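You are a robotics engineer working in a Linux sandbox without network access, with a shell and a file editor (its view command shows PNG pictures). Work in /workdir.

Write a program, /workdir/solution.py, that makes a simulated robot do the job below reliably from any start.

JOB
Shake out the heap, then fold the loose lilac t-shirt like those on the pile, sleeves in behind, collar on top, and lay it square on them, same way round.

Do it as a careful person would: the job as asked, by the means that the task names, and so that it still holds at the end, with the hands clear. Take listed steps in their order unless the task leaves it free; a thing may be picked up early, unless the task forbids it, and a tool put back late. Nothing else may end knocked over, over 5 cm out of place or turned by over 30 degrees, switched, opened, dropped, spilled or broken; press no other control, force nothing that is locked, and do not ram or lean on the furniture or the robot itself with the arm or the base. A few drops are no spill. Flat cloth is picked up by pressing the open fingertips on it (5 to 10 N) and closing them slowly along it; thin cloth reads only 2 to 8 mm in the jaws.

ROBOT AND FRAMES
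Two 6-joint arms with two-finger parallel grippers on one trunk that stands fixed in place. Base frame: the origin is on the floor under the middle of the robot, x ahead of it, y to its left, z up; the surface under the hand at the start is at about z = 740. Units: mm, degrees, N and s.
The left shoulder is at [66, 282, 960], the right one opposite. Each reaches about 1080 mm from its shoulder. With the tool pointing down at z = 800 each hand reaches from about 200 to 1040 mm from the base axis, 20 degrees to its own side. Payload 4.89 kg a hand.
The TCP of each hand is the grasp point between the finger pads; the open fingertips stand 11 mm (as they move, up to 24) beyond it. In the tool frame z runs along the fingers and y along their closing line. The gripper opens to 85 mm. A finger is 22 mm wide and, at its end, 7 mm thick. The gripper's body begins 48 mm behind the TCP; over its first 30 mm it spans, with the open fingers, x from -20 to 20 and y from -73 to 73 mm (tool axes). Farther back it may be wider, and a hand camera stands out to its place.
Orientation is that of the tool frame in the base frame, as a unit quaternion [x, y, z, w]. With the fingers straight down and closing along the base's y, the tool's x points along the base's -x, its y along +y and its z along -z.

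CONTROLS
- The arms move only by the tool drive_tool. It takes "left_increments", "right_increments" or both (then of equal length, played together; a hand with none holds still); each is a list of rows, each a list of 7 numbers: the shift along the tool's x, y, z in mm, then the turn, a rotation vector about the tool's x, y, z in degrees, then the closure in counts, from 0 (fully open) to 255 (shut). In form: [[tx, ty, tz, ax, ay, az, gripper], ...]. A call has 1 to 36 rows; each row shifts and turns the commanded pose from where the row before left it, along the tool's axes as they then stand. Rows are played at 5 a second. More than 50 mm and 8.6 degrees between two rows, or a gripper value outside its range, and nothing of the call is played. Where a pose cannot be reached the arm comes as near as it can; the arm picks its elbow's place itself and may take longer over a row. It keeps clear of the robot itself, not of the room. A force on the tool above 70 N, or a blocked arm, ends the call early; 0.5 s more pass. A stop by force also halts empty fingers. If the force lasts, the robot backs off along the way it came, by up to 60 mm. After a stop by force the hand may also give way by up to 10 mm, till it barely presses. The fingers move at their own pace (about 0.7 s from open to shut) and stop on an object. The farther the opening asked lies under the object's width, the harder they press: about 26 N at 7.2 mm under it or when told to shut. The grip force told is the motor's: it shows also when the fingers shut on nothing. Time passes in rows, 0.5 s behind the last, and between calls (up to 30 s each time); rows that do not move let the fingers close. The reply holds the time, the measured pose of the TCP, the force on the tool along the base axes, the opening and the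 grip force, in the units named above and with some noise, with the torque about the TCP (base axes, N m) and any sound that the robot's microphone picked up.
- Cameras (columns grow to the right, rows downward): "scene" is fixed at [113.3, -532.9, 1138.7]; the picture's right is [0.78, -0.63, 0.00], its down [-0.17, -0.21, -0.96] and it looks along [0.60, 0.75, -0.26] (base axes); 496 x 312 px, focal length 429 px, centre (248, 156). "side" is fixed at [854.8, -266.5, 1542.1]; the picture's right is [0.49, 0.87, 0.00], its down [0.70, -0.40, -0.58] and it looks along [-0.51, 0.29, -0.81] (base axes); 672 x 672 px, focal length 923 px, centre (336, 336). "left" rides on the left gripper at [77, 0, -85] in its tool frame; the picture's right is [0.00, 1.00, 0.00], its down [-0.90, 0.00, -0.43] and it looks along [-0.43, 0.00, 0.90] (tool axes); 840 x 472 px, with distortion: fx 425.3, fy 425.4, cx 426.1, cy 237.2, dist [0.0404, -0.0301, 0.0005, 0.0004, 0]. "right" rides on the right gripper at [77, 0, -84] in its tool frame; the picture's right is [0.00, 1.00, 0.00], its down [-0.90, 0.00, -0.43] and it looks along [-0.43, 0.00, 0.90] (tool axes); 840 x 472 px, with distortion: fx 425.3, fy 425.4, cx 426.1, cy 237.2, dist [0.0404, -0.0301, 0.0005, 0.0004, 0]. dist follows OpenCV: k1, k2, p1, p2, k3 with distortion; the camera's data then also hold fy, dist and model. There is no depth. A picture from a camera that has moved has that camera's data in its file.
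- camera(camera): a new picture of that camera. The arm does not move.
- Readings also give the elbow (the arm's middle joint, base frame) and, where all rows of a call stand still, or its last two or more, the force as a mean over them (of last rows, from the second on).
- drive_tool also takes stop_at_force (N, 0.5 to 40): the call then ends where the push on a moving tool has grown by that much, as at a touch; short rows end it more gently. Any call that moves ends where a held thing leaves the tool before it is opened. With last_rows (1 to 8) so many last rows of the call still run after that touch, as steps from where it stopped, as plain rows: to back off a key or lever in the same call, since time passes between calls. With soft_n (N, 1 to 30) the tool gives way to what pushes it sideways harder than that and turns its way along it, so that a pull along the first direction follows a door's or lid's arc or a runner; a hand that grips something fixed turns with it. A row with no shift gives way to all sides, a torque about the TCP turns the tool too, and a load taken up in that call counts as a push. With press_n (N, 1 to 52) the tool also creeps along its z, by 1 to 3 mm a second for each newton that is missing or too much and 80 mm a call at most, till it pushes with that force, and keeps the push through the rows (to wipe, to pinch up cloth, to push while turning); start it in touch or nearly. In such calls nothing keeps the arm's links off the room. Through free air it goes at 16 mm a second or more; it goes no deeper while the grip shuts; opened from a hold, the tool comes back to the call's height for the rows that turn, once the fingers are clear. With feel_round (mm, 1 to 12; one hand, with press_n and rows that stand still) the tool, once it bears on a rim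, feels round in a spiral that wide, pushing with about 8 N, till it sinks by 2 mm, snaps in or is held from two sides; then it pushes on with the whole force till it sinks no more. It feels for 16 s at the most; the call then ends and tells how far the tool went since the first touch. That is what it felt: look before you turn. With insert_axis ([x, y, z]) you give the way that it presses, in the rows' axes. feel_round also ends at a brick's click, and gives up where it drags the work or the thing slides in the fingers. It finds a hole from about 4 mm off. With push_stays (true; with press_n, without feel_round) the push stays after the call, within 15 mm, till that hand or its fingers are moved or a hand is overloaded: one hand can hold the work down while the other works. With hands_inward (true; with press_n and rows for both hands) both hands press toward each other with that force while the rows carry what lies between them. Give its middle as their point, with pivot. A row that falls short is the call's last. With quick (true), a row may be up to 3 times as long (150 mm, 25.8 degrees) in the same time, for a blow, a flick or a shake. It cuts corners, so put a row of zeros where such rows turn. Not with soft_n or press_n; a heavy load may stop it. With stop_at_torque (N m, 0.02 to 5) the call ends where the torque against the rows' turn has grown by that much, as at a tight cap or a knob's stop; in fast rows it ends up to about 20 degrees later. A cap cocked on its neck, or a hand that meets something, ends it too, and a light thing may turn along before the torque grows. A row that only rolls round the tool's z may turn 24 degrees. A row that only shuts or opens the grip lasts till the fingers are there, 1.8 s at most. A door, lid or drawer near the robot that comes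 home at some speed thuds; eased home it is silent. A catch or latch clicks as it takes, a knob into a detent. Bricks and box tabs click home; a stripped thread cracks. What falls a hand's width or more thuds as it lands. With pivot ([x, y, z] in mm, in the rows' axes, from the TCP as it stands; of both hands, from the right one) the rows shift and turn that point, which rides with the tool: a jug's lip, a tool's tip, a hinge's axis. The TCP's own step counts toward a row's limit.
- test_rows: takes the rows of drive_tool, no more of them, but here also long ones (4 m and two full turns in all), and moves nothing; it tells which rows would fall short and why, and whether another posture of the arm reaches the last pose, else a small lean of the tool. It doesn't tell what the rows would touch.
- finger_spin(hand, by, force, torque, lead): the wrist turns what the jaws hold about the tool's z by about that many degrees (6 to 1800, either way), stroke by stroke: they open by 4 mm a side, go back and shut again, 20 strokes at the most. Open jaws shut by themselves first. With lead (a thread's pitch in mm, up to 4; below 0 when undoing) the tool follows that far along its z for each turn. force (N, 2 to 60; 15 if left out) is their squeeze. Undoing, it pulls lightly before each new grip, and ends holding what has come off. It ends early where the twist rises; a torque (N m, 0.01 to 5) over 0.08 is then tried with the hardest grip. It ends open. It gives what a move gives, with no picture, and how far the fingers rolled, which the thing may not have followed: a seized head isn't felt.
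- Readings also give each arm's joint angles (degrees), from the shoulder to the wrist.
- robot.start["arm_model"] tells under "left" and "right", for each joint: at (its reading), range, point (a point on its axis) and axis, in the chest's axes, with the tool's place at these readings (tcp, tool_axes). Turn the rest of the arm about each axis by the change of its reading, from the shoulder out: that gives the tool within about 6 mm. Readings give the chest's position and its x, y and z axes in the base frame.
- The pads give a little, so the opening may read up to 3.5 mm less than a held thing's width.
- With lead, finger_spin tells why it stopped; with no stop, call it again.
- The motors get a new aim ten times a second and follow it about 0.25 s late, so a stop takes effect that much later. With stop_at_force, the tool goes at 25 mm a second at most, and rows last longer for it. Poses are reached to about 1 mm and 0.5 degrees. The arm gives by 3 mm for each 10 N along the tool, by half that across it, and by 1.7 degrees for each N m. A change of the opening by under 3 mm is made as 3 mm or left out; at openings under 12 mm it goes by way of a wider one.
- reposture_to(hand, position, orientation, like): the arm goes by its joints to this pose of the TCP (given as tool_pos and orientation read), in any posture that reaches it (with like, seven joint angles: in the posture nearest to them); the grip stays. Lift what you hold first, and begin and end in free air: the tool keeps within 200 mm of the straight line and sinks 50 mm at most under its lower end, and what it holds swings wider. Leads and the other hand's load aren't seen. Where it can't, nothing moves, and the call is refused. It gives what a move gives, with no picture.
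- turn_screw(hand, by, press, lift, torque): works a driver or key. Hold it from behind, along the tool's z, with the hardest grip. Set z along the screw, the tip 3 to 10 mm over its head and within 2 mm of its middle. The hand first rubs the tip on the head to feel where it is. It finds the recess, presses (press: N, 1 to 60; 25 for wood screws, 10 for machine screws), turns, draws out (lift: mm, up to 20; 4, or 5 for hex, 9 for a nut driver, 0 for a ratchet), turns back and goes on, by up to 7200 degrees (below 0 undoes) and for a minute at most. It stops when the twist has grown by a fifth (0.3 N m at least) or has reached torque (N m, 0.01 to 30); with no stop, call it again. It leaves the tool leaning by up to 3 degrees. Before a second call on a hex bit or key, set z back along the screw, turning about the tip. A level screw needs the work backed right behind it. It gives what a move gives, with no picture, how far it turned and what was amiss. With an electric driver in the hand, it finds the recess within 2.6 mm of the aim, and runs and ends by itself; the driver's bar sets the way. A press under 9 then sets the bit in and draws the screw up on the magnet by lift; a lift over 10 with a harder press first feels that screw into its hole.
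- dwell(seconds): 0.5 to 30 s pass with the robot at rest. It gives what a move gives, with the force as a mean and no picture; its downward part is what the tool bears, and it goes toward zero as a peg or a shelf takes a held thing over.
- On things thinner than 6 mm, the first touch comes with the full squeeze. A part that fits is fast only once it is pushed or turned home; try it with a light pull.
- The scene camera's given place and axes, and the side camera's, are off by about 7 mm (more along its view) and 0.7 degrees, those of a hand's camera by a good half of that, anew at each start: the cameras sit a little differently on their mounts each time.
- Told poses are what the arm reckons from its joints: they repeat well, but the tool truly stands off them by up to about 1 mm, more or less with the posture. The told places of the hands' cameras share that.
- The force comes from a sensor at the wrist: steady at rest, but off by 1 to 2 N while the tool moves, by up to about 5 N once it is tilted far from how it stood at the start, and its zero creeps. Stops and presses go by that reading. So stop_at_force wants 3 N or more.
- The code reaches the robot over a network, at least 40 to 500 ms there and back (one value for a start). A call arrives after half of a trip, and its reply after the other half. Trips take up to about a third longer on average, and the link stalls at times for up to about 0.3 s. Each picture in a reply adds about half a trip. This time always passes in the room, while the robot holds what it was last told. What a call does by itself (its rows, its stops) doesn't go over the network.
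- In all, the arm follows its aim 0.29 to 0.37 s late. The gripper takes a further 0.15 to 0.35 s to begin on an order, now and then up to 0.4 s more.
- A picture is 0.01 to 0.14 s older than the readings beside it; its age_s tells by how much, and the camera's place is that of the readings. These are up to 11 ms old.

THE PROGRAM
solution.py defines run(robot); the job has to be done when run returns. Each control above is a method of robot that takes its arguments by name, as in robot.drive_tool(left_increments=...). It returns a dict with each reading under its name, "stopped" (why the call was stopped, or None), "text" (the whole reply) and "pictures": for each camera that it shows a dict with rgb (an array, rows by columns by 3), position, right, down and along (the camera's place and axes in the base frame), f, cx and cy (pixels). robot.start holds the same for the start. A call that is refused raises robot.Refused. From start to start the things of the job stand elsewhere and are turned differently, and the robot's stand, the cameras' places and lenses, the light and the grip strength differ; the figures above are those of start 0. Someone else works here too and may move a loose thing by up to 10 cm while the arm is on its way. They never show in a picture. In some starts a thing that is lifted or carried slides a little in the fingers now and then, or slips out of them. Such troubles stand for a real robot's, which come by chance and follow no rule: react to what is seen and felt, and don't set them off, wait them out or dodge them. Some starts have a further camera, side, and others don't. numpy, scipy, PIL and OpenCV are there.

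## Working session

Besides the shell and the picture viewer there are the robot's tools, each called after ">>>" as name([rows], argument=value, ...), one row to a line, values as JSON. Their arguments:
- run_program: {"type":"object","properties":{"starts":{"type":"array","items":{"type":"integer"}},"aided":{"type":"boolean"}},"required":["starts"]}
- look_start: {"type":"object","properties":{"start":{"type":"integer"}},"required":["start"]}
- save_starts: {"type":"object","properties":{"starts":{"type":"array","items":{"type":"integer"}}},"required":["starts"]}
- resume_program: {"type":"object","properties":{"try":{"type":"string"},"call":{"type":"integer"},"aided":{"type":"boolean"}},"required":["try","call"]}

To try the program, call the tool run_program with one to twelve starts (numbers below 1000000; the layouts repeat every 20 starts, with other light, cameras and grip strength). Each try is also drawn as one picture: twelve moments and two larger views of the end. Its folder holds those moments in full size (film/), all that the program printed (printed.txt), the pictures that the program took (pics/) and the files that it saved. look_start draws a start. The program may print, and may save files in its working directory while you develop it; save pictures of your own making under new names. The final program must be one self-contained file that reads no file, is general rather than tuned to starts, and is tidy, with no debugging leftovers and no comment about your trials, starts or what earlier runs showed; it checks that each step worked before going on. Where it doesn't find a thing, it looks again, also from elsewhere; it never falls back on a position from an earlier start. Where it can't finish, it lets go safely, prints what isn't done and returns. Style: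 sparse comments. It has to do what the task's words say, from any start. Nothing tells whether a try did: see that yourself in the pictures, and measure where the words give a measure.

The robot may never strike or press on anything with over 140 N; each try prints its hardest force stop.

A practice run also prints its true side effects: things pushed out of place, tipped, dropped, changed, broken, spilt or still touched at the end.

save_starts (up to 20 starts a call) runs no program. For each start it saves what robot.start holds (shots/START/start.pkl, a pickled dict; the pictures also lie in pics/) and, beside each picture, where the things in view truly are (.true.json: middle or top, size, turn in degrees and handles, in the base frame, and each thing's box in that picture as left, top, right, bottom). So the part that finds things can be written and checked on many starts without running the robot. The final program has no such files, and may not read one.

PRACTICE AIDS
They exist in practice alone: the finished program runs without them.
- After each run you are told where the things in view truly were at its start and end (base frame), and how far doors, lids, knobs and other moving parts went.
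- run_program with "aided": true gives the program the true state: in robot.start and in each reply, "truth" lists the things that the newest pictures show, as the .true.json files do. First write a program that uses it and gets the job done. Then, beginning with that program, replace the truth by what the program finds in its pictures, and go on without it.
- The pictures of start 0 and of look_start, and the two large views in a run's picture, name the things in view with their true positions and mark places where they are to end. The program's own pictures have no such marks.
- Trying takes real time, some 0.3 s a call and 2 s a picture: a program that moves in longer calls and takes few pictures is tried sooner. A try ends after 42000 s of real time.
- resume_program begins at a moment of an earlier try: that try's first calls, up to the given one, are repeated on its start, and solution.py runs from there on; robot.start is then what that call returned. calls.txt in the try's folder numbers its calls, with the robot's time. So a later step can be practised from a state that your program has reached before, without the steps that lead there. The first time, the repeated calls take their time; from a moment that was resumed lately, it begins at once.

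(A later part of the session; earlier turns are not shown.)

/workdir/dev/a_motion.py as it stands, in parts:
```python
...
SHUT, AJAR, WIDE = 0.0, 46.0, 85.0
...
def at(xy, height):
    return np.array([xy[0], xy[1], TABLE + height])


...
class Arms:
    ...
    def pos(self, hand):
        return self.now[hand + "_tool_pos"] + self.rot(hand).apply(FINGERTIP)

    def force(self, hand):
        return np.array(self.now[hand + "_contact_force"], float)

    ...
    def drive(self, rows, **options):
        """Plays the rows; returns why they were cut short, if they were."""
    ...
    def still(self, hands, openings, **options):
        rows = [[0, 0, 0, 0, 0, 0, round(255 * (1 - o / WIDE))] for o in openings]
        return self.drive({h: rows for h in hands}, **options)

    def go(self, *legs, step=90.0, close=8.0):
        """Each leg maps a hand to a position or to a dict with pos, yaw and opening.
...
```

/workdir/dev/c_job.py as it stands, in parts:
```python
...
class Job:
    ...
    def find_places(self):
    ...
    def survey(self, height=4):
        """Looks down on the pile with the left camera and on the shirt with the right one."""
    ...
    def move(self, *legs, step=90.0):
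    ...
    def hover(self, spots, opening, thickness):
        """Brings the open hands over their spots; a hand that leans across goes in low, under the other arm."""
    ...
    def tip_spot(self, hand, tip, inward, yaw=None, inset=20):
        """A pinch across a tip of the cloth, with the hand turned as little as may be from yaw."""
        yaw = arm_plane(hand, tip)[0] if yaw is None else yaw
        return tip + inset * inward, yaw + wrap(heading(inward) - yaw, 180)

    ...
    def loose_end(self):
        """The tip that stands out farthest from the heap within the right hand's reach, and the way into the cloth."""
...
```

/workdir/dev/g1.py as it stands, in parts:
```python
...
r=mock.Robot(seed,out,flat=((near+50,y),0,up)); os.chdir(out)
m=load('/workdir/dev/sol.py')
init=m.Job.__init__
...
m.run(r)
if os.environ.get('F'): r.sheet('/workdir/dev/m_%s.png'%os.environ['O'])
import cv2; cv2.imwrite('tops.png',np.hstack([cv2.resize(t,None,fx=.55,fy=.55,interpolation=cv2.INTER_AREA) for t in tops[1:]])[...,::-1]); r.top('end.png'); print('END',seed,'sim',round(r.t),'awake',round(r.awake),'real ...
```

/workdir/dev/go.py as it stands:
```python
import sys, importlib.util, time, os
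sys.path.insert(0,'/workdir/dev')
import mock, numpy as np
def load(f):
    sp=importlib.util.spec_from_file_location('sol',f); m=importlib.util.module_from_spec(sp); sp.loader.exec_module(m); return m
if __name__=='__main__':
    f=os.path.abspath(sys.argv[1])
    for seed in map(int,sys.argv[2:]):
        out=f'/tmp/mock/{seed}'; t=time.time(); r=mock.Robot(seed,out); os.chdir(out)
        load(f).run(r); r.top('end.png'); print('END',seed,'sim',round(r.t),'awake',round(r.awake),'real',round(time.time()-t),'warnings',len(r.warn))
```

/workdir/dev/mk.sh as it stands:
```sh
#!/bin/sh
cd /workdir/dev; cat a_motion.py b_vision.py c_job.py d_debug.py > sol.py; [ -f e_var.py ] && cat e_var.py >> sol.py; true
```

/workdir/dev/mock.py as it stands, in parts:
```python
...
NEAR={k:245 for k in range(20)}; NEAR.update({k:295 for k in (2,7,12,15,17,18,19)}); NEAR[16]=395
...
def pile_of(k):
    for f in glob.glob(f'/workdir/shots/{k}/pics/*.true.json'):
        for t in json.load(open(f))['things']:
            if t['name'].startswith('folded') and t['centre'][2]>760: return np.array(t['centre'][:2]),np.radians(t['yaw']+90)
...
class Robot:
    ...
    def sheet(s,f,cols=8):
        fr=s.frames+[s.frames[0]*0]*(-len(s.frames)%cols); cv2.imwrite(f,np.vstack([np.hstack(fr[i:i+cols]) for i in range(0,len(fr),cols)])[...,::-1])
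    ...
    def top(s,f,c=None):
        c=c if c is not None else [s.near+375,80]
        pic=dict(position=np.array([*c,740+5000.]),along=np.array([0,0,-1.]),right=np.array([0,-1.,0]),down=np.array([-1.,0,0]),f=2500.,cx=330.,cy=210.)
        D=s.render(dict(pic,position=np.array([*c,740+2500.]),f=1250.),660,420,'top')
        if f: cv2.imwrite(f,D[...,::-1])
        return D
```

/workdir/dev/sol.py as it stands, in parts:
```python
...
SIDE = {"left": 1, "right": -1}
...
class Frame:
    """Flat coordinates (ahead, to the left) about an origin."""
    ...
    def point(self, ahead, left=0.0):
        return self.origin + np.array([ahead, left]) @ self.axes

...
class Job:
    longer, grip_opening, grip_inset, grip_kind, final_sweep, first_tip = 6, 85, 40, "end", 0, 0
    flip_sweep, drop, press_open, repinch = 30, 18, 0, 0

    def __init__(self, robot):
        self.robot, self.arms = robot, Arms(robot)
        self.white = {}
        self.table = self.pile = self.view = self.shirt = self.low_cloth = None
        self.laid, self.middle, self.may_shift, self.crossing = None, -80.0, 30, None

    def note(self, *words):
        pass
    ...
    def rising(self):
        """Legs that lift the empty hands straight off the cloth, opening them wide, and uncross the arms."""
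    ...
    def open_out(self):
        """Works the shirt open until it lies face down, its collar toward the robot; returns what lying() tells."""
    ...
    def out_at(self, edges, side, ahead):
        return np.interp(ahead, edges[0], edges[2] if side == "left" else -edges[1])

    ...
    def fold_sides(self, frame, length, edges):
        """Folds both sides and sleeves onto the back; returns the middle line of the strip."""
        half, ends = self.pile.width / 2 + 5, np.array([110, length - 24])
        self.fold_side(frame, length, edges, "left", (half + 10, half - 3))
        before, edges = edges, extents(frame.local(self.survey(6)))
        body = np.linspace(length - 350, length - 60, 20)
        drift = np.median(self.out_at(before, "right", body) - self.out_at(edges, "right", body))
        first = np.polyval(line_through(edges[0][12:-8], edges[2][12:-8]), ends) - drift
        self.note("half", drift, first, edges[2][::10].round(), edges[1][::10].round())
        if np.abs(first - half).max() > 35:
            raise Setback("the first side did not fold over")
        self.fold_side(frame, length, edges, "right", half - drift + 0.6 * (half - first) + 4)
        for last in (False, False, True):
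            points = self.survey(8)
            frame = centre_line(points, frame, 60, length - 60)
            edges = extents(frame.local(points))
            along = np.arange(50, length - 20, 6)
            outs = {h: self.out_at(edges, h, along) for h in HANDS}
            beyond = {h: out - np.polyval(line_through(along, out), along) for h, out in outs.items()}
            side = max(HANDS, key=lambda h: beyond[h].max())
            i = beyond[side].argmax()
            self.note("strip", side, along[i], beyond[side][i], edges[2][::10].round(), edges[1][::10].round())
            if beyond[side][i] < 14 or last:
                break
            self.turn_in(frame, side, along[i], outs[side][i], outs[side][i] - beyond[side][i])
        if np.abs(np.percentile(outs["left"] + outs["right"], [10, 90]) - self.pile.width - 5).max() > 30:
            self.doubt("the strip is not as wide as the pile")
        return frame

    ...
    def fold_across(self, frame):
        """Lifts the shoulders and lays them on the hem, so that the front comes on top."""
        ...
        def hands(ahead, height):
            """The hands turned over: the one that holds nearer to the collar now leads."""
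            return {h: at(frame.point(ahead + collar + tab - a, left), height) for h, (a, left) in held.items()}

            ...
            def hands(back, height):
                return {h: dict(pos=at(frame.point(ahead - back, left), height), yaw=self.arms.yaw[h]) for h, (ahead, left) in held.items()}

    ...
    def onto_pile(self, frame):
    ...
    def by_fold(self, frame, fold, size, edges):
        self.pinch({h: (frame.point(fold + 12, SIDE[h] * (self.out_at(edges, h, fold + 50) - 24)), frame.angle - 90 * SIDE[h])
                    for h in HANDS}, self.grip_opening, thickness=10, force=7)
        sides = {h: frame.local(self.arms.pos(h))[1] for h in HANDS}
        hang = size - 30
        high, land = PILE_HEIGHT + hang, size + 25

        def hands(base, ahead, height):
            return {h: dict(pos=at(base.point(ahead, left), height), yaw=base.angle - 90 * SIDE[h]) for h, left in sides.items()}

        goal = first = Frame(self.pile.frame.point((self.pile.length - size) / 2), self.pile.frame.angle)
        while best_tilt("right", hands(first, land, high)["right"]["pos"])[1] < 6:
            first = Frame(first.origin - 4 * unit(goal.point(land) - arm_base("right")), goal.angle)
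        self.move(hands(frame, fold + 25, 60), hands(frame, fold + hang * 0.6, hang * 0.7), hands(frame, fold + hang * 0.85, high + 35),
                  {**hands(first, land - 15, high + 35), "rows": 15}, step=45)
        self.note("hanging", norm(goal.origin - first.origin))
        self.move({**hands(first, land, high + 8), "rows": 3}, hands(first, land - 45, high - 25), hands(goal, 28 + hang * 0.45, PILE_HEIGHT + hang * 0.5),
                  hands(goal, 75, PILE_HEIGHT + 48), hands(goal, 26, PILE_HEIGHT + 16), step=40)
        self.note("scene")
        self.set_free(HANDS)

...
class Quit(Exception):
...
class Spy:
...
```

```bash
cd /workdir/runs; grep -n -A32 'def close\|def variant\|def pinch' 008_start0/solution.py | head -80; echo ======; grep -n -B2 -A26 'def pinch' 006_start0/solution.py 005_start4/solution.py | cut -d- -f3- | cut -c1-190 | head -90; cut -c1-260 006_start0/printed.txt | head -40; head -40 006_start0/calls.txt | tr '\n' ';'
```

```text
530:    def pinch(self, spots, opening=AJAR, thickness=4, check=True):
531-        """Spots map a hand to a place and a yaw; the fingers close square to that yaw."""
532-        over, places = {}, {h: np.array(spots[h][0], float) for h in spots}
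533-        for h, (place, yaw) in spots.items():
534-            if abs(best_tilt(h, at(place, self.ground(place)))[0]) > 9 or self.arms.lean[h] > 9:
535-                yaw = arm_plane(h, place)[0]
536-            elif place[0] > self.table.far - 130:
537-                yaw = np.clip(wrap(yaw), -90, 90)
538-            over[h] = dict(pos=at(place, self.ground(place) + 130), yaw=yaw, opening=opening)
539-        self.move(over, step=110)
540-        for h in spots if check else ():
541-            shift = shift_between(self.look(h, thickness), self.view.lilac, places[h])
542-            self.note("shift", h, shift)
543-            if norm(shift) > self.may_shift:
544-                raise Moved()
545-            places[h] += shift
546-        clearance = thickness + np.interp(opening, [45, 85], [6, -4])
547-        self.move(*[{h: at(p, self.ground(p) + z) for h, p in places.items()} for z in (60, clearance)], step=48)
548-        self.arms.still(spots, [opening] * 3, press_n=6)
549-        self.note("pressed")
550-        self.arms.still(spots, [opening * part for part in self.closing])
551-        self.note("pinched")
552-        self.may_shift = 45
553-        if not all(self.arms.holds(h) for h in spots):
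554-            raise Setback("the fingers caught no cloth")
555-
556-    def let_go(self, hands=HANDS, opening=AJAR):
557-        self.let_go_at = [self.arms.pos(h)[:2] for h in hands]
558-        self.arms.still(hands, [opening])
559-
560-    def tip_spot(self, hand, tip, inward, yaw=None, inset=20):
561-        """A pinch across a tip of the cloth, with the hand turned as little as may be from yaw."""
562-        yaw = arm_plane(hand, tip)[0] if yaw is None else yaw
--
987:    def close(v, op):
988-        c = lambda o: round(255 * (1 - o / WIDE))
989-        ramp = list(np.linspace(op, 0, 7)[1:]) + [0, 0]
990-        if v == 'A':
991-            a.still(['right'], [0])
992-        if v == 'B':
993-            a.drive({'right': [[0.2 * (-1) ** i, 0, 0, 0, 0, 0, c(o)] for i, o in enumerate(ramp)]})
994-        if v == 'C':
995-            a.drive({'right': [[0.2 * (-1) ** i, 0, 0, 0, 0, 0, c(o)] for i, o in enumerate(ramp)]}, press_n=7)
996-        if v == 'D':
997-            a.drive({'right': [[0, 0, -0.25, 0, 0, 0, c(o)] for i, o in enumerate(ramp)]})
998-        if v == 'E':
999-            a.drive({'right': [[0, 0, -0.25, 0, 0, 0, 255] for i in range(5)]})
1000-        if v == 'F':
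1001-            a.still(['right'], [0], press_n=7)
1002-        log('closed', v)
1003-        print('   ', a.now['text'][:420].replace('\n', ' / '))
1004-    order = ['ABC', 'BDF', 'CEA', 'DFB', 'EAD', 'FCE'][k]
1005-    for n, v in enumerate(order):
1006-        op = 50
1007-        a.go({'right': dict(pos=at(place, 50), yaw=yaw, opening=op)}, {'right': at(place, 8 if n == 0 else 5), 'step': 45}, step=110)
1008-        log('low')
1009-        a.still(['right'], [op] * 5, press_n=8); log('pressed')
1010-        close(v, op)
1011-        place = place - inward * 70
1012-        a.go({'right': a.pos('right') + [0, 0, 60]}, {'right': at(place, 14)}, step=48); log('dragged')
1013-        a.still(['right'], [op]); log('opened')
1014-    mid = points.mean(0)
1015-    if k < 3:
1016-        a.go({'right': at(place, 220)}, {'right': at(mid, 200)}, {'right': at(mid, 50), 'step': 45}); log('heap')
1017-        for i in range(3):
1018-            a.still(['right'], [50] * 5, press_n=8); log('heap press')
1019-    print('real end', time.time())
======
        self.log('survey')

005_start4/solution.py:184:    def pinch(self, spots, opening=0):
        """spots: hand -> (xy, direction of closing line in degrees)"""
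        a = self.a
        over, low = {}, {}
        for h, (p, ang) in spots.items():
            az = azimuth(h, p)
            roll = (az + 90 - ang + 90) % 180 - 90
            r = np.hypot(p[0] - 60, p[1] - 420 * SIDE[h])
            tilt = np.clip((r - 880) / 3.5, 0, 30)
            if tilt > 0:
                roll = np.clip(roll, -20, 20)
            rot = lean(h, p, tilt, roll)
            z = TABLE + (20 if p[1] < self.step_y else 0)
            over[h] = ([p[0], p[1], z + 130], rot, opening)
            low[h] = ([p[0], p[1], z + 27], rot, opening)
        a.go(over, step=90, turn=16, quick=True)
        a.go(low, step=35)
        self.log(' low')
        g = np.linspace(opening, 255, self.closing + 1)[1:]
        rows = [[0, 0, 0, 0, 0, 0, opening]] * 5 + [[0.3 * (-1) ** i, 0, 0, 0, 0, 0, int(k)] for i, k in enumerate(g)] + [[0, 0, 0, 0, 0, 0, 255]] * 2
        a.last = self.robot.drive_tool(**{h + '_increments': rows for h in spots}, press_n=7)
        for h in spots:
            a.grip[h] = 255
        self.log(' pinched')
        a.go({h: (a.pos(h) + [0, 0, 70],) for h in spots}, step=35)
        self.log(' raised')
        return all(a.gap(h) > 0.8 for h in spots)
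real start 1798440827.3769639
dict_keys(['stopped', 'text', 'right hand would fall short', 'truth', 'pictures'])
yaw 0 pitch 0 y -520 | right hand would fall short: row 22, 23, 24, 25, 26, 27, 28, 29, 30, 31, 32, 33, 34 (row 22: the arm would meet the robot's body; short by 5.0 mm and 0.0 degrees; no clear posture reaches the last pose from here; it does with the tool tu
yaw 0 pitch 0 y -420 | right hand would fall short: row 20, 21, 22, 23, 24, 25, 26, 27, 28, 29, 30, 31, 32, 33, 34 (row 20: the arm would meet the robot's body; short by 4.0 mm and 0.0 degrees; no clear posture reaches the last pose from here; it does with the
yaw 0 pitch 0 y -330 | right hand would fall short: row 22, 23, 24, 25, 26, 27, 28, 29, 30, 31, 32, 33, 34 (row 22: the arm would meet the robot's body; short by 9.0 mm and 0.0 degrees; no clear posture reaches the last pose from here; it does with the tool tu
yaw 0 pitch 0 y -250 | right hand would fall short: row 26, 27, 28, 29, 30, 31, 32, 33, 34 (row 26: the arm would meet the robot's body; short by 5.0 mm and 0.0 degrees; another posture of the arm reaches the last pose)
yaw 0 pitch 0 y -150 | every row is in reach
yaw 0 pitch 0 y 0 | every row is in reach
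yaw 0 pitch -20 y -520 | right hand would fall short: row 31, 32, 33, 34 (row 31: the arm would meet the robot's body; short by 11.0 mm and 0.0 degrees; another posture of the arm reaches the last pose)
yaw 0 pitch -20 y -420 | right hand would fall short: row 29, 30, 31, 32, 33, 34 (row 29: the arm would meet the robot's body; short by 6.0 mm and 0.0 degrees; another posture of the arm reaches the last pose)
yaw 0 pitch -20 y -330 | right hand would fall short: row 31, 32, 33, 34 (row 31: the arm would meet the robot's body; short by 9.0 mm and 0.0 degrees; no clear posture reaches the last pose from here; it does with the tool turned by [-10.0, 11.0, 4.0] degrees
yaw 0 pitch -20 y -250 | every row is in reach
yaw 0 pitch -20 y -150 | every row is in reach
yaw 0 pitch -20 y 0 | every row is in reach
yaw 90 pitch 0 y -520 | right hand would fall short: row 22, 23, 24, 25, 26, 27, 28, 29, 30, 31, 32, 33, 34 (row 22: the arm would meet the robot's body; short by 5.0 mm and 0.0 degrees; no clear posture reaches the last pose from here)
yaw 90 pitch 0 y -420 | right hand would fall short: row 20, 21, 22, 23, 24, 25, 26, 27, 28, 29, 30, 31, 32, 33, 34 (row 20: the arm would meet the robot's body; short by 4.0 mm and 0.0 degrees; no clear posture reaches the last pose from here)
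yaw 90 pitch 0 y -330 | right hand would fall short: row 22, 23, 24, 25, 26, 27, 28, 29, 30, 31, 32, 33, 34 (row 22: the arm would meet the robot's body; short by 9.0 mm and 0.0 degrees; no clear posture reaches the last pose from here)
yaw 90 pitch 0 y -250 | right hand would fall short: row 26, 27, 28, 29, 30, 31, 32, 33, 34 (row 26: the arm would meet the robot's body; short by 5.0 mm and 0.0 degrees; no clear posture reaches the last pose from here)
yaw 90 pitch 0 y -150 | right hand would fall short: row 31, 32, 33, 34 (row 31: the arm would meet the robot's body; short by 10.0 mm and 0.0 degrees; no clear posture reaches the last pose from here)
yaw 90 pitch 0 y 0 | right hand would fall short: row 31, 32, 33, 34 (row 31: the arm would meet the robot's body; short by 10.0 mm and 0.0 degrees; no clear posture reaches the last pose from here)
yaw -90 pitch 0 y -520 | right hand would fall short: row 22, 23, 24, 25, 26, 27, 28, 29, 30, 31, 32, 33, 34 (row 22: the arm would meet the robot's body; short by 5.0 mm and 0.0 degrees; no clear posture reaches the last pose from here)
yaw -90 pitch 0 y -420 | right hand would fall short: row 20, 21, 22, 23, 24, 25, 26, 27, 28, 29, 30, 31, 32, 33, 34 (row 20: the arm would meet the robot's body; short by 4.0 mm and 0.0 degrees; no clear posture reaches the last pose from here)
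yaw -90 pitch 0 y -330 | right hand would fall short: row 22, 23, 24, 25, 26, 27, 28, 29, 30, 31, 32, 33, 34 (row 22: the arm would meet the robot's body; short by 9.0 mm and 0.0 degrees; no clear posture reaches the last pose from here)
yaw -90 pitch 0 y -250 | right hand would fall short: row 26, 27, 28, 29, 30, 31, 32, 33, 34 (row 26: the arm would meet the robot's body; short by 5.0 mm and 0.0 degrees; no clear posture reaches the last pose from here)
yaw -90 pitch 0 y -150 | right hand would fall short: row 31, 32, 33, 34 (row 31: the arm would meet the robot's body; short by 10.0 mm and 0.0 degrees; no clear posture reaches the last pose from here)
yaw -90 pitch 0 y 0 | right hand would fall short: row 31, 32, 33, 34 (row 31: the arm would meet the robot's body; short by 10.0 mm and 0.0 degrees; no clear posture reaches the last pose from here)
yaw -150 pitch 0 y -520 | right hand would fall short: row 22, 23, 24, 25, 26, 27, 28, 29, 30, 31, 32, 33, 34 (row 22: the arm would meet the robot's body; short by 6.0 mm and 0.0 degrees; no clear posture reaches the last pose from here)
yaw -150 pitch 0 y -420 | right hand would fall short: row 20, 21, 22, 23, 24, 25, 26, 27, 28, 29, 30, 31, 32, 33, 34 (row 20: the arm would meet the robot's body; short by 5.0 mm and 0.0 degrees; no clear posture reaches the last pose from here)
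yaw -150 pitch 0 y -330 | right hand would fall short: row 22, 23, 24, 25, 26, 27, 28, 29, 30, 31, 32, 33, 34 (row 22: the arm would meet the robot's body; short by 10.0 mm and 0.0 degrees; no clear posture reaches the last pose from here)
yaw -150 pitch 0 y -250 | right hand would fall short: row 26, 27, 28, 29, 30, 31, 32, 33, 34 (row 26: the arm would meet the robot's body; short by 6.0 mm and 0.0 degrees; no clear posture reaches the last pose from here)
yaw -150 pitch 0 y -150 | right hand would fall short: row 23, 24, 25, 26, 27, 28, 29, 30, 31, 32, 33, 34 (row 23: joint 6 at its end (1 is at the shoulder); short by 10.0 mm and 0.0 degrees; no clear posture reaches the last pose from here)
yaw -150 pitch 0 y 0 | right hand would fall short: row 2, 3, 4, 5, 6, 7, 8, 9, 10, 11, 12, 13, 14, 15, 16, 17, 18, 19, 20, 21, 22, 23, 24, 25, 26, 27, 28, 29, 30, 31, 32, 33, 34 (row 2: joint 6 at its end (1 is at the shoulder); short by 8.0 mm and 4.0 degree
yaw 150 pitch 0 y -520 | right hand would fall short: row 2, 3, 4, 5, 6, 7, 8, 9, 10, 11, 12, 13, 14, 15, 16, 17, 18, 19, 20, 21, 22, 23, 24, 25, 26, 27, 28, 29, 30, 31, 32, 33, 34 (row 2: joint 6 at its end (1 is at the shoulder); short by 6.0 mm and 3.0 degr
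yaw 150 pitch 0 y -420 | right hand would fall short: row 18, 19, 20, 21, 22, 23, 24, 25, 26, 27, 28, 29, 30, 31, 32, 33, 34 (row 18: joint 6 at its end (1 is at the shoulder); short by 11.0 mm and 0.0 degrees; no clear posture reaches the last pose from here)
yaw 150 pitch 0 y -330 | right hand would fall short: row 22, 23, 24, 25, 26, 27, 28, 29, 30, 31, 32, 33, 34 (row 22: the arm would meet the robot's body; short by 9.0 mm and 0.0 degrees; no clear posture reaches the last pose from here)
yaw 150 pitch 0 y -250 | right hand would fall short: row 26, 27, 28, 29, 30, 31, 32, 33, 34 (row 26: the arm would meet the robot's body; short by 5.0 mm and 0.0 degrees; no clear posture reaches the last pose from here)
yaw 150 pitch 0 y -150 | right hand would fall short: row 34 (row 34: the arm would meet the robot's body; short by 13.0 mm and 0.0 degrees; no clear posture reaches the last pose from here)
yaw 150 pitch 0 y 0 | right hand would fall short: row 34 (row 34: the arm would meet the robot's body; short by 13.0 mm and 0.0 degrees; no clear posture reaches the last pose from here)
yaw 0 pitch 20 y -520 | right hand would fall short: row 13, 14, 15, 16, 17, 18, 19, 20, 21, 22, 23, 24, 25, 26, 27, 28, 29, 30, 31, 32, 33, 34 (row 13: the arm would meet the robot's body; short by 9.0 mm and 0.0 degrees; no clear posture reaches the last pos
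yaw 0 pitch 20 y -420 | right hand would fall short: row 11, 12, 13, 14, 15, 16, 17, 18, 19, 20, 21, 22, 23, 24, 25, 26, 27, 28, 29, 30, 31, 32, 33, 34 (row 11: the arm would meet the robot's body; short by 5.0 mm and 0.0 degrees; no clear posture reaches the 
1 1.8 s drive_tool;2 2.0 s test_rows;3 2.1 s test_rows;4 2.3 s test_rows;5 2.5 s test_rows;6 2.6 s test_rows;7 2.8 s test_rows;8 3.0 s test_rows;9 3.2 s test_rows;10 3.4 s test_rows;11 3.5 s test_rows;12 3.7 s test_rows;13 3.9 s test_rows;14 4.0 s test_rows;15 4.2 s test_rows;16 4.4 s test_rows;17 4.5 s test_rows;18 4.7 s test_rows;19 4.9 s test_rows;20 5.0 s test_rows;21 5.2 s test_rows;22 5.4 s test_rows;23 5.6 s test_rows;24 5.8 s test_rows;25 5.9 s test_rows;26 6.1 s test_rows;27 6.3 s test_rows;28 6.5 s test_rows;29 6.7 s test_rows;30 6.8 s test_rows;31 7.0 s test_rows;32 7.2 s test_rows;33 7.4 s test_rows;34 7.6 s test_rows;35 7.7 s test_rows;36 7.9 s test_rows;37 8.1 s test_rows;38 8.2 s test_rows;39 8.4 s test_rows;40 8.5 s test_rows;
```

```bash
cd /workdir/dev
cat > t4.py <<'E'

import time as _time
def run(robot):
    t0 = _time.time()
    job = Job(robot); a = job.arms
    key = int(abs(robot.start['left_tool_pos'][0]) * 10 + abs(robot.start['right_tool_pos'][1]) * 10)
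    k = [9085, 8165, 8114, 8763, 7746, 10153].index(key)
    job.find_places(); job.survey()
    place, yaw = job.tip_spot('right', *job.loose_end(), inset=24)
    inward = job.loose_end()[1]
    last = [0, 0]
    def log(w, stop=None):
        print('%-9s dt %.1f dr %4.0f' % (w, a.now['clock'] - last[0], _time.time() - t0 - last[1]), a.pos('right').round(1), a.now['right_finger_gap'], a.now['right_grasp_force'], a.force('right').round(1), (stop or '')[:90], flush=True)
        last[:] = a.now['clock'], _time.time() - t0
    c = lambda o: round(255 * (1 - o / WIDE))
    R = lambda z, o, x=0: [x, 0, z, 0, 0, 0, c(o)]
    def close(v, op):
        if v == 'A':   # plain ramp, then lift in the same call
            log('A', a.drive({'right': [R(-0.45, o) for o in np.linspace(op, 0, 6)[1:]] + [R(-0.45, 0)] * 3 + [R(-6, 0), R(-30, 0)]}))
        if v == 'B':   # press to 14, then shut while rising
            log('B1', a.still(['right'], [14], press_n=6))
            log('B2', a.drive({'right': [R(-0.5, 0)] * 4 + [R(-6, 0), R(-30, 0)]}))
        if v == 'C':   # press with moving rows and lift in the same call
            log('C', a.drive({'right': [R(0, 0, 0.3 * (-1) ** i) for i in range(8)] + [R(-10, 0), R(-35, 0)]}, press_n=6))
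        if v == 'D':   # press to 9, then shut
            log('D1', a.still(['right'], [9], press_n=6))
            log('D2', a.drive({'right': [R(-0.7, 0)] * 3 + [R(-6, 0), R(-30, 0)]}))
    for n, v in enumerate(['ABCD', 'BADC', 'CDAB', 'DCBA', 'BDAC', 'ACBD'][k]):
        op = 52
        if n == 0:
            job.hover({'right': (place, yaw)}, op, 8)
        job.move(*[{'right': at(place, z)} for z in (20, 5)], step=48)
        log('low')
        for rows in (4, 5, 5):
            a.still(['right'], [op] * rows, press_n=7); log('pressed')
            if a.force('right')[2] > 3.5:
                break
        close(v, op)
        place = place - inward * 25
        a.go({'right': at(place, 45)}, {'right': at(place, 22)}, step=48); log('moved')
        log('opened', a.drive({'right': [R(0, op, 0.3), R(0, op, -0.3)]}))
        place = place + inward * 14
E
cat a_motion.py b_vision.py c_job.py t4.py > ../solution.py
python3 - <<'E'
import sys; sys.path.insert(0,'.')
import mock, os
from go import load
r=mock.Robot(0,'/tmp/mock/t'); m=load('/workdir/solution.py'); m.run(r)
E
```

```text
low       dt 7.0 dr    2 [ 505.6 -156.7  744.9] 52.0 0.0 [0.1 0.2 0.1] 
pressed   dt 1.8 dr    0 [ 505.6 -156.7  749.4] 52.0 0.0 [-0.2  0.1  7.2] 
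A         dt 2.8 dr    5 [ 505.6 -156.7  788.9] 3.2 26.0 [ 0.7  0.6 -0.3] 
moved     dt 1.2 dr    2 [ 499.8 -180.9  762.1] 3.2 26.0 [ 0.1  0.6 -0.3] 
opened    dt 1.1 dr    1 [ 499.8 -180.9  762.1] 52.0 0.0 [ 0.1 -0.3  0.3] 
low       dt 1.2 dr    0 [ 503.1 -167.4  745. ] 52.0 0.0 [ 0.1  0.2 -0.2] 
pressed   dt 1.8 dr    0 [ 503.1 -167.4  751.7] 52.0 0.0 [ 0.5 -0.3  6.4] 
B1        dt 1.7 dr    2 [ 503.1 -167.4  755.2] 14.0 0.0 [ 0.1 -0.7  6.4] 
B2        dt 1.9 dr    4 [ 503.1 -167.4  793.1] 3.2 26.0 [-0.2  0.1 -0.1] 
moved     dt 1.2 dr    2 [ 497.1 -191.7  762.1] 3.2 26.0 [-0.2  0.6 -0.3] 
opened    dt 1.1 dr    1 [ 497.1 -191.7  762.1] 52.0 0.0 [-0.1 -0.3  0. ] 
low       dt 1.2 dr    0 [ 500.5 -178.   745. ] 52.0 0.0 [0.4 0.4 0. ] 
pressed   dt 1.8 dr    0 [ 500.5 -178.   752.4] 52.0 0.0 [-0.5 -0.   7.2] 
C         dt 3.1 dr    5 [ 500.5 -178.   800.8] 3.2 26.0 [-0.4 -0.4  5.7] 
moved     dt 1.1 dr    2 [ 494.6 -202.4  762.1] 3.2 26.0 [ 0.1 -0.   0. ] 
opened    dt 1.2 dr    1 [ 494.6 -202.4  762.1] 52.0 0.0 [ 0.  -0.1 -0.1] 
low       dt 1.1 dr    0 [ 497.9 -188.7  745. ] 52.0 0.0 [-0.1  0.1 -0.1] 
pressed   dt 1.9 dr    0 [ 497.9 -188.7  751.9] 52.0 0.0 [0.2 0.5 7.2] 
D1        dt 1.7 dr    3 [ 497.9 -188.7  755.4] 9.0 0.0 [-0.3  0.4  6.1] 
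D2        dt 1.7 dr    3 [ 497.9 -188.7  793.5] 3.2 26.0 [-0.   1.  -0.8] 
moved     dt 1.2 dr    2 [ 491.9 -213.   762. ] 3.2 26.0 [-0.1  0.   0.2] 
opened    dt 1.1 dr    2 [ 491.9 -213.   762. ] 52.0 0.0 [ 0.  -0.4 -0.4] 
```

```bash
cd /workdir/dev; python3 - <<'E'
s=open('c_job.py').read()
s=s.replace("flip_sweep, drop, press_open, repinch = 30, 18, 0, 0","flip_sweep, drop, press_open, repinch = 30, 18, 0, 0\n    strip, side_inset, fold_inset, carry_rows, clear = 5, 24, 12, 15, 35")
s=s.replace("self.pile.width / 2 + 5, np.array","self.pile.width / 2 + self.strip, np.array")
s=s.replace("(frame.point(fold + 12, SIDE[h] * (self.out_at(edges, h, fold + 50) - 24))","(frame.point(fold + self.fold_inset, SIDE[h] * (self.out_at(edges, h, fold + 50) - self.side_inset))")
s=s.replace("""hands(frame, fold + hang * 0.85, high + 35),
                  {**hands(first, land - 15, high + 35), "rows": 15}""","""hands(frame, fold + hang * 0.85, high + self.clear),
                  {**hands(first, land - 15, high + self.clear), "rows": self.carry_rows, "step": 140}""")
open('c_job.py','w').write(s)
E
./mk.sh
cat > g2.py <<'E'
# snapshot of the packet (stage=snap) or final stage from it.  usage: O=tag python3 g2.py seed snapname [attr=val]
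import sys, os, time, pickle
sys.path.insert(0,'/workdir/dev')
import mock, numpy as np, cv2
from go import load
seed=int(sys.argv[1]); snap=f'/tmp/mock/snap_{sys.argv[2]}.pkl'
out=f'/tmp/mock/'+os.environ.get('O','a'); t=time.time()
near=mock.NEAR[seed%20]
pc,pa=mock.pile_of(seed%20); y=min(-60,pc[1]-200-352)
r=mock.Robot(seed,out,flat=((near+50,y),0,0),bend=float(os.environ.get('B',0.0008))); os.chdir(out)
m=load(os.environ.get('S','/workdir/dev/sol.py'))
for a in sys.argv[3:]:
    k,v=a.split('='); setattr(m.Job,k,eval(v))
nt=m.Job.note; tops=[]
def note(self,*w):
    if w[0] in ('survey',): tops.append(r.top(None)[:,90:])
    if w[0] not in ('pressed','pinched','taut','corners','survey','shift','scene','inspect'): nt(self,*w)
    if w[0]==os.environ.get('F'): r.fine=int(os.environ.get('FINE',2))
    if w[0]=='setback': raise m.Quit()
m.Job.note=note
job=m.Job(m.Spy(r)); job.middle=y
if not os.path.exists(snap):
    job.find_places()
    frame=job.fold_across(job.fold_sides(*job.open_out())); job.move(*job.rising()); r.run(1)
    pickle.dump((r.c.x,frame.origin,frame.angle,job.middle),open(snap,'wb')); print('saved')
else:
    r.c.x[:],o,ang,job.middle=pickle.load(open(snap,'rb')); r.c.v[:]=0; frame=m.Frame(o,ang)
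    job.find_places()
job.onto_pile(frame); job.move(*job.rising()); r.run(1)
u=np.array([np.cos(pa),np.sin(pa)]); A=np.array([u,[-u[1],u[0]]]); L=(r.c.x[:,:2]-pc)@A.T
far=L[:,0]>40; 
print('RESULT',os.environ.get('O'),sys.argv[1:],'x %.0f %.0f | y near %.0f %.0f far %.0f %.0f | top %.0f'%(L[:,0].min(),L[:,0].max(),L[~far,1].min(),L[~far,1].max(),L[far,1].min(),L[far,1].max(),r.c.x[:,2].max()),'keys',L[r.c.key].round().astype(int).tolist(),'warn',len(r.warn))
im=r.top(None,pc)[90:330,210:450].copy(); cv2.putText(im,os.environ.get('O',''),(3,14),0,0.5,(255,255,0))
cv2.imwrite('res.png',im[...,::-1]); cv2.imwrite('pack.png',tops[-1][...,::-1])
if os.environ.get('F'): r.sheet('/workdir/dev/m_%s.png'%os.environ['O'])
E
cp sol.py /tmp/sol_a.py
cat > /tmp/q1.sh <<'E'
cd /workdir/dev; export S=/tmp/sol_a.py
lane(){ seed=$1; B=$2; export B
for st in 5 -3; do for v in "24 12 46 15" "45 20 60 15" "65 20 60 15" "45 20 60 7"; do set -- $v
O=f${seed}_${st}_$1_$4 python3 g2.py $seed s${seed}_$st grip_kind="'fold'" strip=$st side_inset=$1 fold_inset=$2 grip_opening=$3 carry_rows=$4 2>&1 | grep -e RESULT -e Error -e packet; done; done; }
(lane 5 0.0008; lane 9 0.0004) > /tmp/q1a.txt &
(lane 13 0.0016; lane 0 0.0008) > /tmp/q1b.txt
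wait
E
nohup sh /tmp/q1.sh >/dev/null 2>&1 &
sleep 100; cat /tmp/q1a.txt /tmp/q1b.txt
```

```text
87 t138 r74 packet 334 2.58 {l:[334.9 125.6] r:[ 337.3 -128.8]} [ 62. 150. 161. 163. 159. 152. 142. 123.] [-110. -163. -161. -161. -158. -152. -147. -135.] 0.0152
RESULT f13_5_24_15 ['13', 's13_5', "grip_kind='fold'", 'strip=5', 'side_inset=24', 'fold_inset=12', 'grip_opening=46', 'carry_rows=15'] x -176 202 | y near -188 205 far -179 209 | top 821 keys [[53, 62], [62, -147], [94, 131], [-18, -119], [190, 0]] warn 1
```

>>> run_program(starts=[0,1,13,9,5,4], aided=true)

```text
start 0: the simulator could not run this start; take another

start 1: the program ran to its end; ended at 63 s after 29 calls; force stops 0; side effects: none; picture: runs/014_start1/film.png
truly, at the start (base frame, mm): lilac t-shirt middle [500.0, 52.0, 784.0], its own corners (two of the hem, then the upper outer ends) [[406.0, 44.0, 744.0], [510.0, 71.0, 742.0], [419.0, -73.0, 752.0], [431.0, 112.0, 741.0]], the middle of its top edge [609.0, 21.0, 745.0], 12% lying open; folded lilac t-shirt middle [536.0, 338.0, 769.0], turned -83.0 degrees; folded lilac t-shirt middle [550.0, 351.0, 749.0], turned -86.0 degrees
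truly, at the end (base frame, mm): lilac t-shirt middle [489.0, 28.0, 779.0], its own corners (two of the hem, then the upper outer ends) [[404.0, 45.0, 743.0], [508.0, 61.0, 742.0], [399.0, -167.0, 748.0], [430.0, 113.0, 741.0]], the middle of its top edge [601.0, -1.0, 744.0], 14% lying open
low       dt 10.8 dr  166 [448.  -74.1 745. ] 52.3 0.0 [-0.3  0.1  0.7] 
pressed   dt 1.8 dr  145 [448.8 -74.  738.9] 52.3 0.7 [-0.7 -0.1  5.4] 
B1        dt 2.1 dr   87 [449.5 -73.4 742.5] 14.4 2.1 [-0.5  1.3  7.5] 
B2        dt 7.0 dr  471 [448.  -74.4 777.5] 6.6 8.6 [ 0.1  0.8 -0.3] 
moved     dt 1.3 dr   87 [440.  -96.7 762.5] 6.6 9.0 [0.1 0.8 0. ] 
opened    dt 2.0 dr   67 [439.9 -97.  762.2] 51.9 0.2 [0.2 0.3 0.2] 
low       dt 1.4 dr   33 [444.6 -84.  745.4] 51.9 0.2 [0.  0.8 0.5] 
pressed   dt 1.7 dr   91 [444.7 -83.6 738.5] 52.3 1.3 [-0.5 -0.5  5.7] 
A         dt 4.4 dr  261 [444.5 -83.7 775.9] 5.9 28.9 [ 0.5  0.5 -0.6] 
moved     dt 1.4 dr   74 [ 435.8 -107.5  762.4] 5.9 28.9 [-0.1  1.1  0. ] 
opened    dt 2.1 dr   87 [ 435.7 -107.5  762.5] 52.3 0.0 [-0.2  0.8  0. ] 
low       dt 1.4 dr   27 [441.4 -93.9 744.5] 52.3 0.1 [0.  0.5 0.3] 
pressed   dt 1.8 dr   40 [441.2 -93.8 738. ] 52.3 0.7 [-0.6 -0.3  4.4] 
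D1        dt 2.7 dr   91 [441.3 -93.6 741.6] 8.6 5.4 [1.3 1.2 5.2] 
D2        dt 6.8 dr  331 [441.  -93.8 776.6] 8.6 4.7 [-0.3  1.  -0.4] 
moved     dt 1.4 dr   77 [ 431.2 -117.4  762.3] 8.6 5.2 [0.2 0.8 0.2] 
opened    dt 2.0 dr   96 [ 431.5 -117.3  762.3] 51.5 0.0 [-0.3  0.7  0.5] 
low       dt 1.4 dr   35 [ 437.2 -104.7  745.6] 51.5 0.1 [0.1 0.9 0.4] 
pressed   dt 1.7 dr   52 [ 436.6 -104.8  738.3] 51.9 1.0 [-0.6  0.2  6.1] 
C         dt 4.8 dr  261 [ 436.7 -104.3  777.1] 5.9 32.5 [-0.2  0.7 -0.2] 
moved     dt 1.3 dr   73 [ 427.9 -128.   762.4] 5.9 32.3 [-0.4  0.7  0.5] 
opened    dt 2.0 dr   87 [ 427.9 -127.9  762.4] 51.5 0.1 [-0.6  0.6  0.8]

start 13: the program ran to its end; ended at 66 s after 32 calls; force stops 0; side effects: none; picture: runs/014_start13/film.png
truly, at the start (base frame, mm): lilac t-shirt middle [500.0, 52.0, 784.0], its own corners (two of the hem, then the upper outer ends) [[406.0, 44.0, 744.0], [510.0, 71.0, 742.0], [419.0, -73.0, 752.0], [431.0, 112.0, 741.0]], the middle of its top edge [609.0, 21.0, 745.0], 12% lying open; folded lilac t-shirt middle [513.0, 499.0, 769.0], turned -90.0 degrees; folded lilac t-shirt middle [530.0, 503.0, 749.0], turned -92.0 degrees
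truly, at the end (base frame, mm): lilac t-shirt middle [485.0, 23.0, 778.0], its own corners (two of the hem, then the upper outer ends) [[403.0, 45.0, 742.0], [506.0, 58.0, 742.0], [390.0, -167.0, 749.0], [431.0, 113.0, 741.0]], the middle of its top edge [597.0, -9.0, 744.0], 14% lying open
low       dt 11.5 dr  170 [453.8 -68.2 745.3] 52.4 0.0 [-0.1  0.4  1.2] 
pressed   dt 1.7 dr  135 [453.6 -68.1 740. ] 52.4 0.1 [-0.2 -1.1  2.1] 
pressed   dt 1.8 dr   81 [453.6 -67.5 738.9] 52.8 1.3 [-1.3 -1.5  8.5] 
C         dt 4.3 dr  253 [453.5 -67.4 778.2] 6.8 22.0 [-1.3  0.3 -0.6] 
moved     dt 1.2 dr   88 [441.2 -91.  761.7] 6.8 22.2 [0.1 0.  0.5] 
opened    dt 1.9 dr  123 [441.3 -90.9 761.7] 52.4 0.0 [0.2 0.1 0.8] 
low       dt 1.2 dr   54 [448.3 -79.4 745.1] 52.4 0.1 [-0.3  0.   0.2] 
pressed   dt 1.7 dr   94 [448.6 -79.3 739.1] 52.4 0.5 [0.3 0.2 3.2] 
pressed   dt 2.8 dr  106 [448.4 -78.7 738.6] 52.4 0.8 [-0.7  0.   6.4] 
D1        dt 3.7 dr  237 [448.6 -78.4 742.6] 10.3 3.7 [-0.9 -1.4  5.1] 
D2        dt 6.7 dr  333 [447.8 -78.5 778.2] 8.4 9.3 [-0.1 -0.2 -0.8] 
moved     dt 1.2 dr   63 [ 436.5 -101.   762.5] 8.4 9.0 [0.2 0.3 0.3] 
opened    dt 2.1 dr   85 [ 436.7 -100.9  762.5] 52.4 0.1 [0.1 0.1 0.5] 
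low       dt 1.2 dr   40 [443.1 -88.1 745. ] 52.4 0.0 [-0.1 -1.2  1.7] 
pressed   dt 1.7 dr   65 [443.  -88.  740.4] 52.4 0.1 [0.3 0.3 0.9] 
pressed   dt 1.8 dr   76 [443.1 -88.2 738.1] 52.8 1.0 [-0.9 -1.2  6.8] 
A         dt 4.5 dr  230 [443.  -88.8 774.7] 8.4 20.8 [ 0.4  0.1 -1.3] 
moved     dt 1.3 dr   44 [ 431.5 -109.9  762.6] 8.4 20.6 [0.3 0.6 0.6] 
opened    dt 2.1 dr   88 [ 431.6 -109.8  762.6] 52.4 0.0 [-0.1  0.5  1.2] 
low       dt 1.2 dr   53 [437.4 -97.9 744.9] 52.4 0.1 [ 0.1 -0.1  0.5] 
pressed   dt 1.6 dr   84 [437.8 -97.5 738.5] 52.8 0.8 [ 0.8 -1.2  5.7] 
B1        dt 3.1 dr  175 [437.8 -97.1 742.2] 13.7 2.4 [-1.   0.7  6.6] 
B2        dt 2.5 dr  131 [437.  -97.6 777.4] 8.4 25.5 [-0.2  0.3  0.6] 
moved     dt 1.2 dr   64 [ 425.7 -120.1  762.4] 8.4 25.5 [0.6 0.3 0.9] 
opened    dt 2.1 dr   47 [ 426.4 -120.6  762.4] 52.4 0.1 [-0.1  0.5  0.2]

start 9: the program ran to its end; ended at 52 s after 29 calls; force stops 0; side effects: none; picture: runs/014_start9/film.png
truly, at the start (base frame, mm): lilac t-shirt middle [500.0, 53.0, 784.0], its own corners (two of the hem, then the upper outer ends) [[406.0, 45.0, 744.0], [510.0, 71.0, 742.0], [419.0, -73.0, 752.0], [431.0, 112.0, 741.0]], the middle of its top edge [609.0, 21.0, 745.0], 12% lying open; folded lilac t-shirt middle [531.0, 342.0, 769.0], turned -103.0 degrees; folded lilac t-shirt middle [546.0, 347.0, 749.0], turned -105.0 degrees
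truly, at the end (base frame, mm): lilac t-shirt middle [486.0, 27.0, 779.0], its own corners (two of the hem, then the upper outer ends) [[403.0, 45.0, 743.0], [507.0, 59.0, 742.0], [387.0, -166.0, 750.0], [430.0, 113.0, 741.0]], the middle of its top edge [600.0, -3.0, 744.0], 14% lying open
low       dt 9.2 dr   81 [446.3 -69.9 744.1] 52.4 0.0 [-0.3  0.2  0.5] 
pressed   dt 1.5 dr  141 [446.5 -69.2 738.7] 52.4 1.5 [-1.  -1.4  7. ] 
D1        dt 2.8 dr  166 [446.3 -69.3 742.5] 8.4 2.2 [0.2 1.  5.1] 
D2        dt 2.1 dr   99 [445.8 -69.5 778. ] 5.6 35.5 [ 0.3  0.  -0.1] 
moved     dt 1.1 dr   68 [433.7 -91.  762.5] 5.6 35.6 [ 0.8  0.2 -0.1] 
opened    dt 1.7 dr  105 [433.7 -90.9 762.5] 52.4 0.1 [-0.2 -0.1 -0.1] 
low       dt 1.1 dr   61 [439.9 -79.  744.4] 52.4 0.0 [-0.2 -0.1  0.3] 
pressed   dt 1.5 dr   97 [440.4 -78.5 737.8] 52.8 0.9 [-0.4 -0.7  6.4] 
C         dt 7.5 dr  427 [440.6 -78.7 776. ] 6.8 17.9 [0.3 0.1 0.1] 
moved     dt 1.1 dr   71 [427.7 -99.9 762.4] 6.8 17.2 [ 0.3  0.7 -0.2] 
opened    dt 1.7 dr   79 [ 427.6 -100.   762.5] 52.0 0.1 [0.  0.3 0.2] 
low       dt 1.1 dr   43 [435.4 -88.1 744.9] 52.0 0.1 [-0.2  0.2  0.1] 
pressed   dt 1.5 dr   62 [435.6 -88.1 738. ] 52.0 0.5 [-0.5 -0.3  5.2] 
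B1        dt 2.7 dr  117 [435.5 -87.8 741.4] 14.4 0.9 [-0.3  0.4  5.9] 
B2        dt 2.6 dr   89 [435.1 -88.5 777.4] 6.8 30.4 [-0.1  0.7  0.1] 
moved     dt 1.1 dr   54 [ 422.5 -110.2  761.7] 6.8 30.3 [-0.1  0.6  0.6] 
opened    dt 1.9 dr   82 [ 422.6 -110.2  761.7] 52.0 0.1 [-0.1  0.7  0.4] 
low       dt 1.1 dr   41 [429.6 -97.6 745. ] 52.0 0.1 [0.2 0.7 0.3] 
pressed   dt 1.5 dr   56 [429.8 -97.3 737.7] 52.4 0.7 [-0.3 -0.2  4.7] 
A         dt 4.1 dr  196 [429.5 -97.2 776. ] 6.4 31.0 [-0.2  0.4  0.1] 
moved     dt 1.1 dr   63 [ 416.9 -120.2  761.9] 6.4 31.2 [0.2 0.9 0.3] 
opened    dt 1.9 dr   69 [ 416.9 -120.2  761.8] 52.0 0.1 [0.1 0.6 0.4]

start 5: the program ran to its end; ended at 67 s after 29 calls; force stops 0; side effects: none; picture: runs/014_start5/film.png
truly, at the start (base frame, mm): lilac t-shirt middle [500.0, 52.0, 784.0], its own corners (two of the hem, then the upper outer ends) [[406.0, 44.0, 744.0], [510.0, 71.0, 742.0], [419.0, -73.0, 752.0], [431.0, 112.0, 741.0]], the middle of its top edge [609.0, 21.0, 745.0], 12% lying open; folded lilac t-shirt middle [484.0, 405.0, 769.0], turned -85.0 degrees; folded lilac t-shirt middle [499.0, 415.0, 749.0], turned -88.0 degrees
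truly, at the end (base frame, mm): lilac t-shirt middle [486.0, 28.0, 779.0], its own corners (two of the hem, then the upper outer ends) [[402.0, 45.0, 743.0], [507.0, 60.0, 742.0], [378.0, -162.0, 750.0], [430.0, 113.0, 741.0]], the middle of its top edge [599.0, -3.0, 744.0], 14% lying open
low       dt 11.6 dr   84 [447.1 -72.  744.4] 52.4 0.1 [0.1 0.4 0.2] 
pressed   dt 1.8 dr  161 [446.9 -71.3 738.4] 53.2 2.4 [-0.9 -0.8  8.3] 
B1        dt 2.5 dr  140 [446.7 -71.3 742.6] 14.0 1.3 [-0.4  1.2  5.6] 
B2        dt 7.0 dr  420 [446.7 -71.7 778.4] 6.8 11.3 [-0.1 -0.1 -0.7] 
moved     dt 1.4 dr  102 [433.7 -92.8 762.1] 6.8 11.5 [-0.2  0.3  0.2] 
opened    dt 2.3 dr  109 [433.6 -92.8 762.1] 52.4 0.1 [-0.1  0.2  0.4] 
low       dt 1.3 dr   15 [440.8 -81.3 744.9] 52.4 0.1 [ 0.3 -0.1 -0.1] 
pressed   dt 2.7 dr  139 [441.  -80.5 737.9] 52.4 2.3 [-1.3 -0.5  8.9] 
D1        dt 2.7 dr  163 [441.4 -80.9 742.7] 9.2 4.0 [-0.3  1.1  5.6] 
D2        dt 2.4 dr  135 [440.7 -81.3 778.2] 6.4 24.5 [-0.2  0.  -0.7] 
moved     dt 1.4 dr   76 [ 427.7 -102.   762.3] 6.4 24.3 [0.2 0.3 0.2] 
opened    dt 2.0 dr   80 [ 427.6 -101.9  761.5] 52.0 0.1 [0.2 0.  0.2] 
low       dt 1.4 dr   22 [434.8 -90.1 745.4] 52.0 0.0 [-0.1 -0.2  0.2] 
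pressed   dt 1.8 dr   53 [435.1 -90.1 738.1] 52.4 0.6 [-1.2 -1.   7. ] 
A         dt 5.5 dr  251 [435.5 -90.2 775.8] 7.2 15.8 [-0.2 -0.1 -1.1] 
moved     dt 1.4 dr   72 [ 420.9 -111.4  761.4] 7.2 16.1 [-0.1  0.1 -0.2] 
opened    dt 2.4 dr  121 [ 420.9 -111.4  761.5] 51.6 0.1 [-0.7  0.1  0. ] 
low       dt 1.5 dr   45 [429.1 -99.4 745.5] 51.6 0.0 [-0.1 -0.1  0. ] 
pressed   dt 1.8 dr   71 [429.9 -99.5 738. ] 52.0 0.8 [-0.4 -0.7  5.7] 
C         dt 7.8 dr  395 [429.6 -99.7 777. ] 7.6 15.1 [ 0.  -0.1 -0.9] 
moved     dt 1.4 dr   76 [ 415.2 -120.5  762.3] 7.6 14.7 [ 0.1  0.4 -0.2] 
opened    dt 2.4 dr  106 [ 415.1 -120.6  762.2] 52.4 0.1 [-0.2  0.1 -0.2]

start 4: the simulator could not run this start; take another
```

```bash
cd /workdir; for s in 0 4; do echo == $s; cat runs/014_start$s/printed.txt; done; cat /tmp/q1a.txt /tmp/q1b.txt | grep RESULT | cut -c1-20,130-300; ps aux | grep g2.py | head -3
```

```text
== 0
low       dt 7.9 dr   82 [444.4 -68.9 744.8] 52.4 0.1 [-0.1  1.   0.5] 
pressed   dt 1.7 dr  148 [444.7 -68.4 739.4] 52.8 1.5 [-1.  -0.3  8.9] 
== 4
low       dt 9.6 dr   87 [444.5 -63.1 744.8] 52.5 0.0 [0.2 1.2 0.2] 
pressed   dt 1.6 dr  162 [445.4 -62.9 739.1] 52.8 1.8 [-0.3 -0.6  7.6] 
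RESULT f13_5_24_15 [s=15'] x -176 202 | y near -188 205 far -179 209 | top 821 keys [[53, 62], [62, -147], [94, 131], [-18, -119], [190, 0]] warn 1
RESULT f13_5_45_15 [s=15'] x -198 186 | y near -183 177 far -185 178 | top 830 keys [[23, 45], [28, -146], [65, 143], [-24, -91], [161, -41]] warn 0
RESULT f13_5_65_15 [s=15'] x -198 195 | y near -183 170 far -180 170 | top 818 keys [[56, 68], [58, -148], [78, 112], [-33, -96], [161, -25]] warn 3
RESULT f13_5_45_7 ['=7'] x -200 184 | y near -194 174 far -191 174 | top 826 keys [[9, 56], [43, -159], [63, 133], [-3, -93], [156, -48]] warn 0
RESULT f13_-3_24_15 rows=15'] x -204 149 | y near -156 175 far -169 179 | top 827 keys [[70, 147], [24, -73], [38, 138], [-13, -29], [81, -46]] warn 1
RESULT f13_-3_45_15 rows=15'] x -207 130 | y near -140 169 far -130 169 | top 824 keys [[84, 68], [46, -107], [23, 129], [-13, -36], [94, -34]] warn 3
RESULT f13_-3_65_15 rows=15'] x -199 146 | y near -154 168 far -168 167 | top 834 keys [[47, 89], [34, -43], [84, 89], [-10, -22], [142, -59]] warn 3
RESULT f13_-3_45_7 [ows=7'] x -208 137 | y near -145 168 far -128 169 | top 828 keys [[64, 94], [35, -90], [35, 125], [4, -23], [126, -52]] warn 3
RESULT f0_5_24_15 ['5'] x -184 178 | y near -163 179 far -157 175 | top 825 keys [[27, 147], [29, -29], [-8, 177], [6, -132], [136, -22]] warn 1
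RESULT f0_5_45_15 ['5'] x -195 189 | y near -153 171 far -142 174 | top 828 keys [[4, 122], [28, -54], [8, 143], [-4, -91], [160, 2]] warn 3
RESULT f0_5_65_15 ['5'] x -194 166 | y near -151 153 far -143 151 | top 841 keys [[25, 115], [25, -31], [8, 137], [11, -99], [148, -5]] warn 3
RESULT f0_5_45_7 ['0] x -197 194 | y near -159 173 far -159 173 | top 825 keys [[25, 118], [48, -26], [-21, 152], [11, -119], [161, 0]] warn 3
RESULT f0_-3_24_15 [s=15'] x -175 199 | y near -171 176 far -165 176 | top 835 keys [[36, 108], [53, -62], [-9, 173], [5, -44], [186, -14]] warn 1
RESULT f0_-3_45_15 [s=15'] x -178 189 | y near -178 168 far -178 165 | top 829 keys [[45, 98], [35, -60], [-34, 149], [66, -99], [164, -18]] warn 3
RESULT f0_-3_65_15 [s=15'] x -184 162 | y near -162 147 far -161 141 | top 826 keys [[10, 101], [40, -57], [-7, 136], [9, -19], [161, -19]] warn 3
RESULT f0_-3_45_7 ['=7'] x -185 191 | y near -182 161 far -186 164 | top 822 keys [[45, 97], [37, -72], [-23, 156], [37, -152], [167, -26]] warn 3
agent     7146  0.0  0.0   4320  2640 ?        S    20:34   0:00 grep g2.py
```

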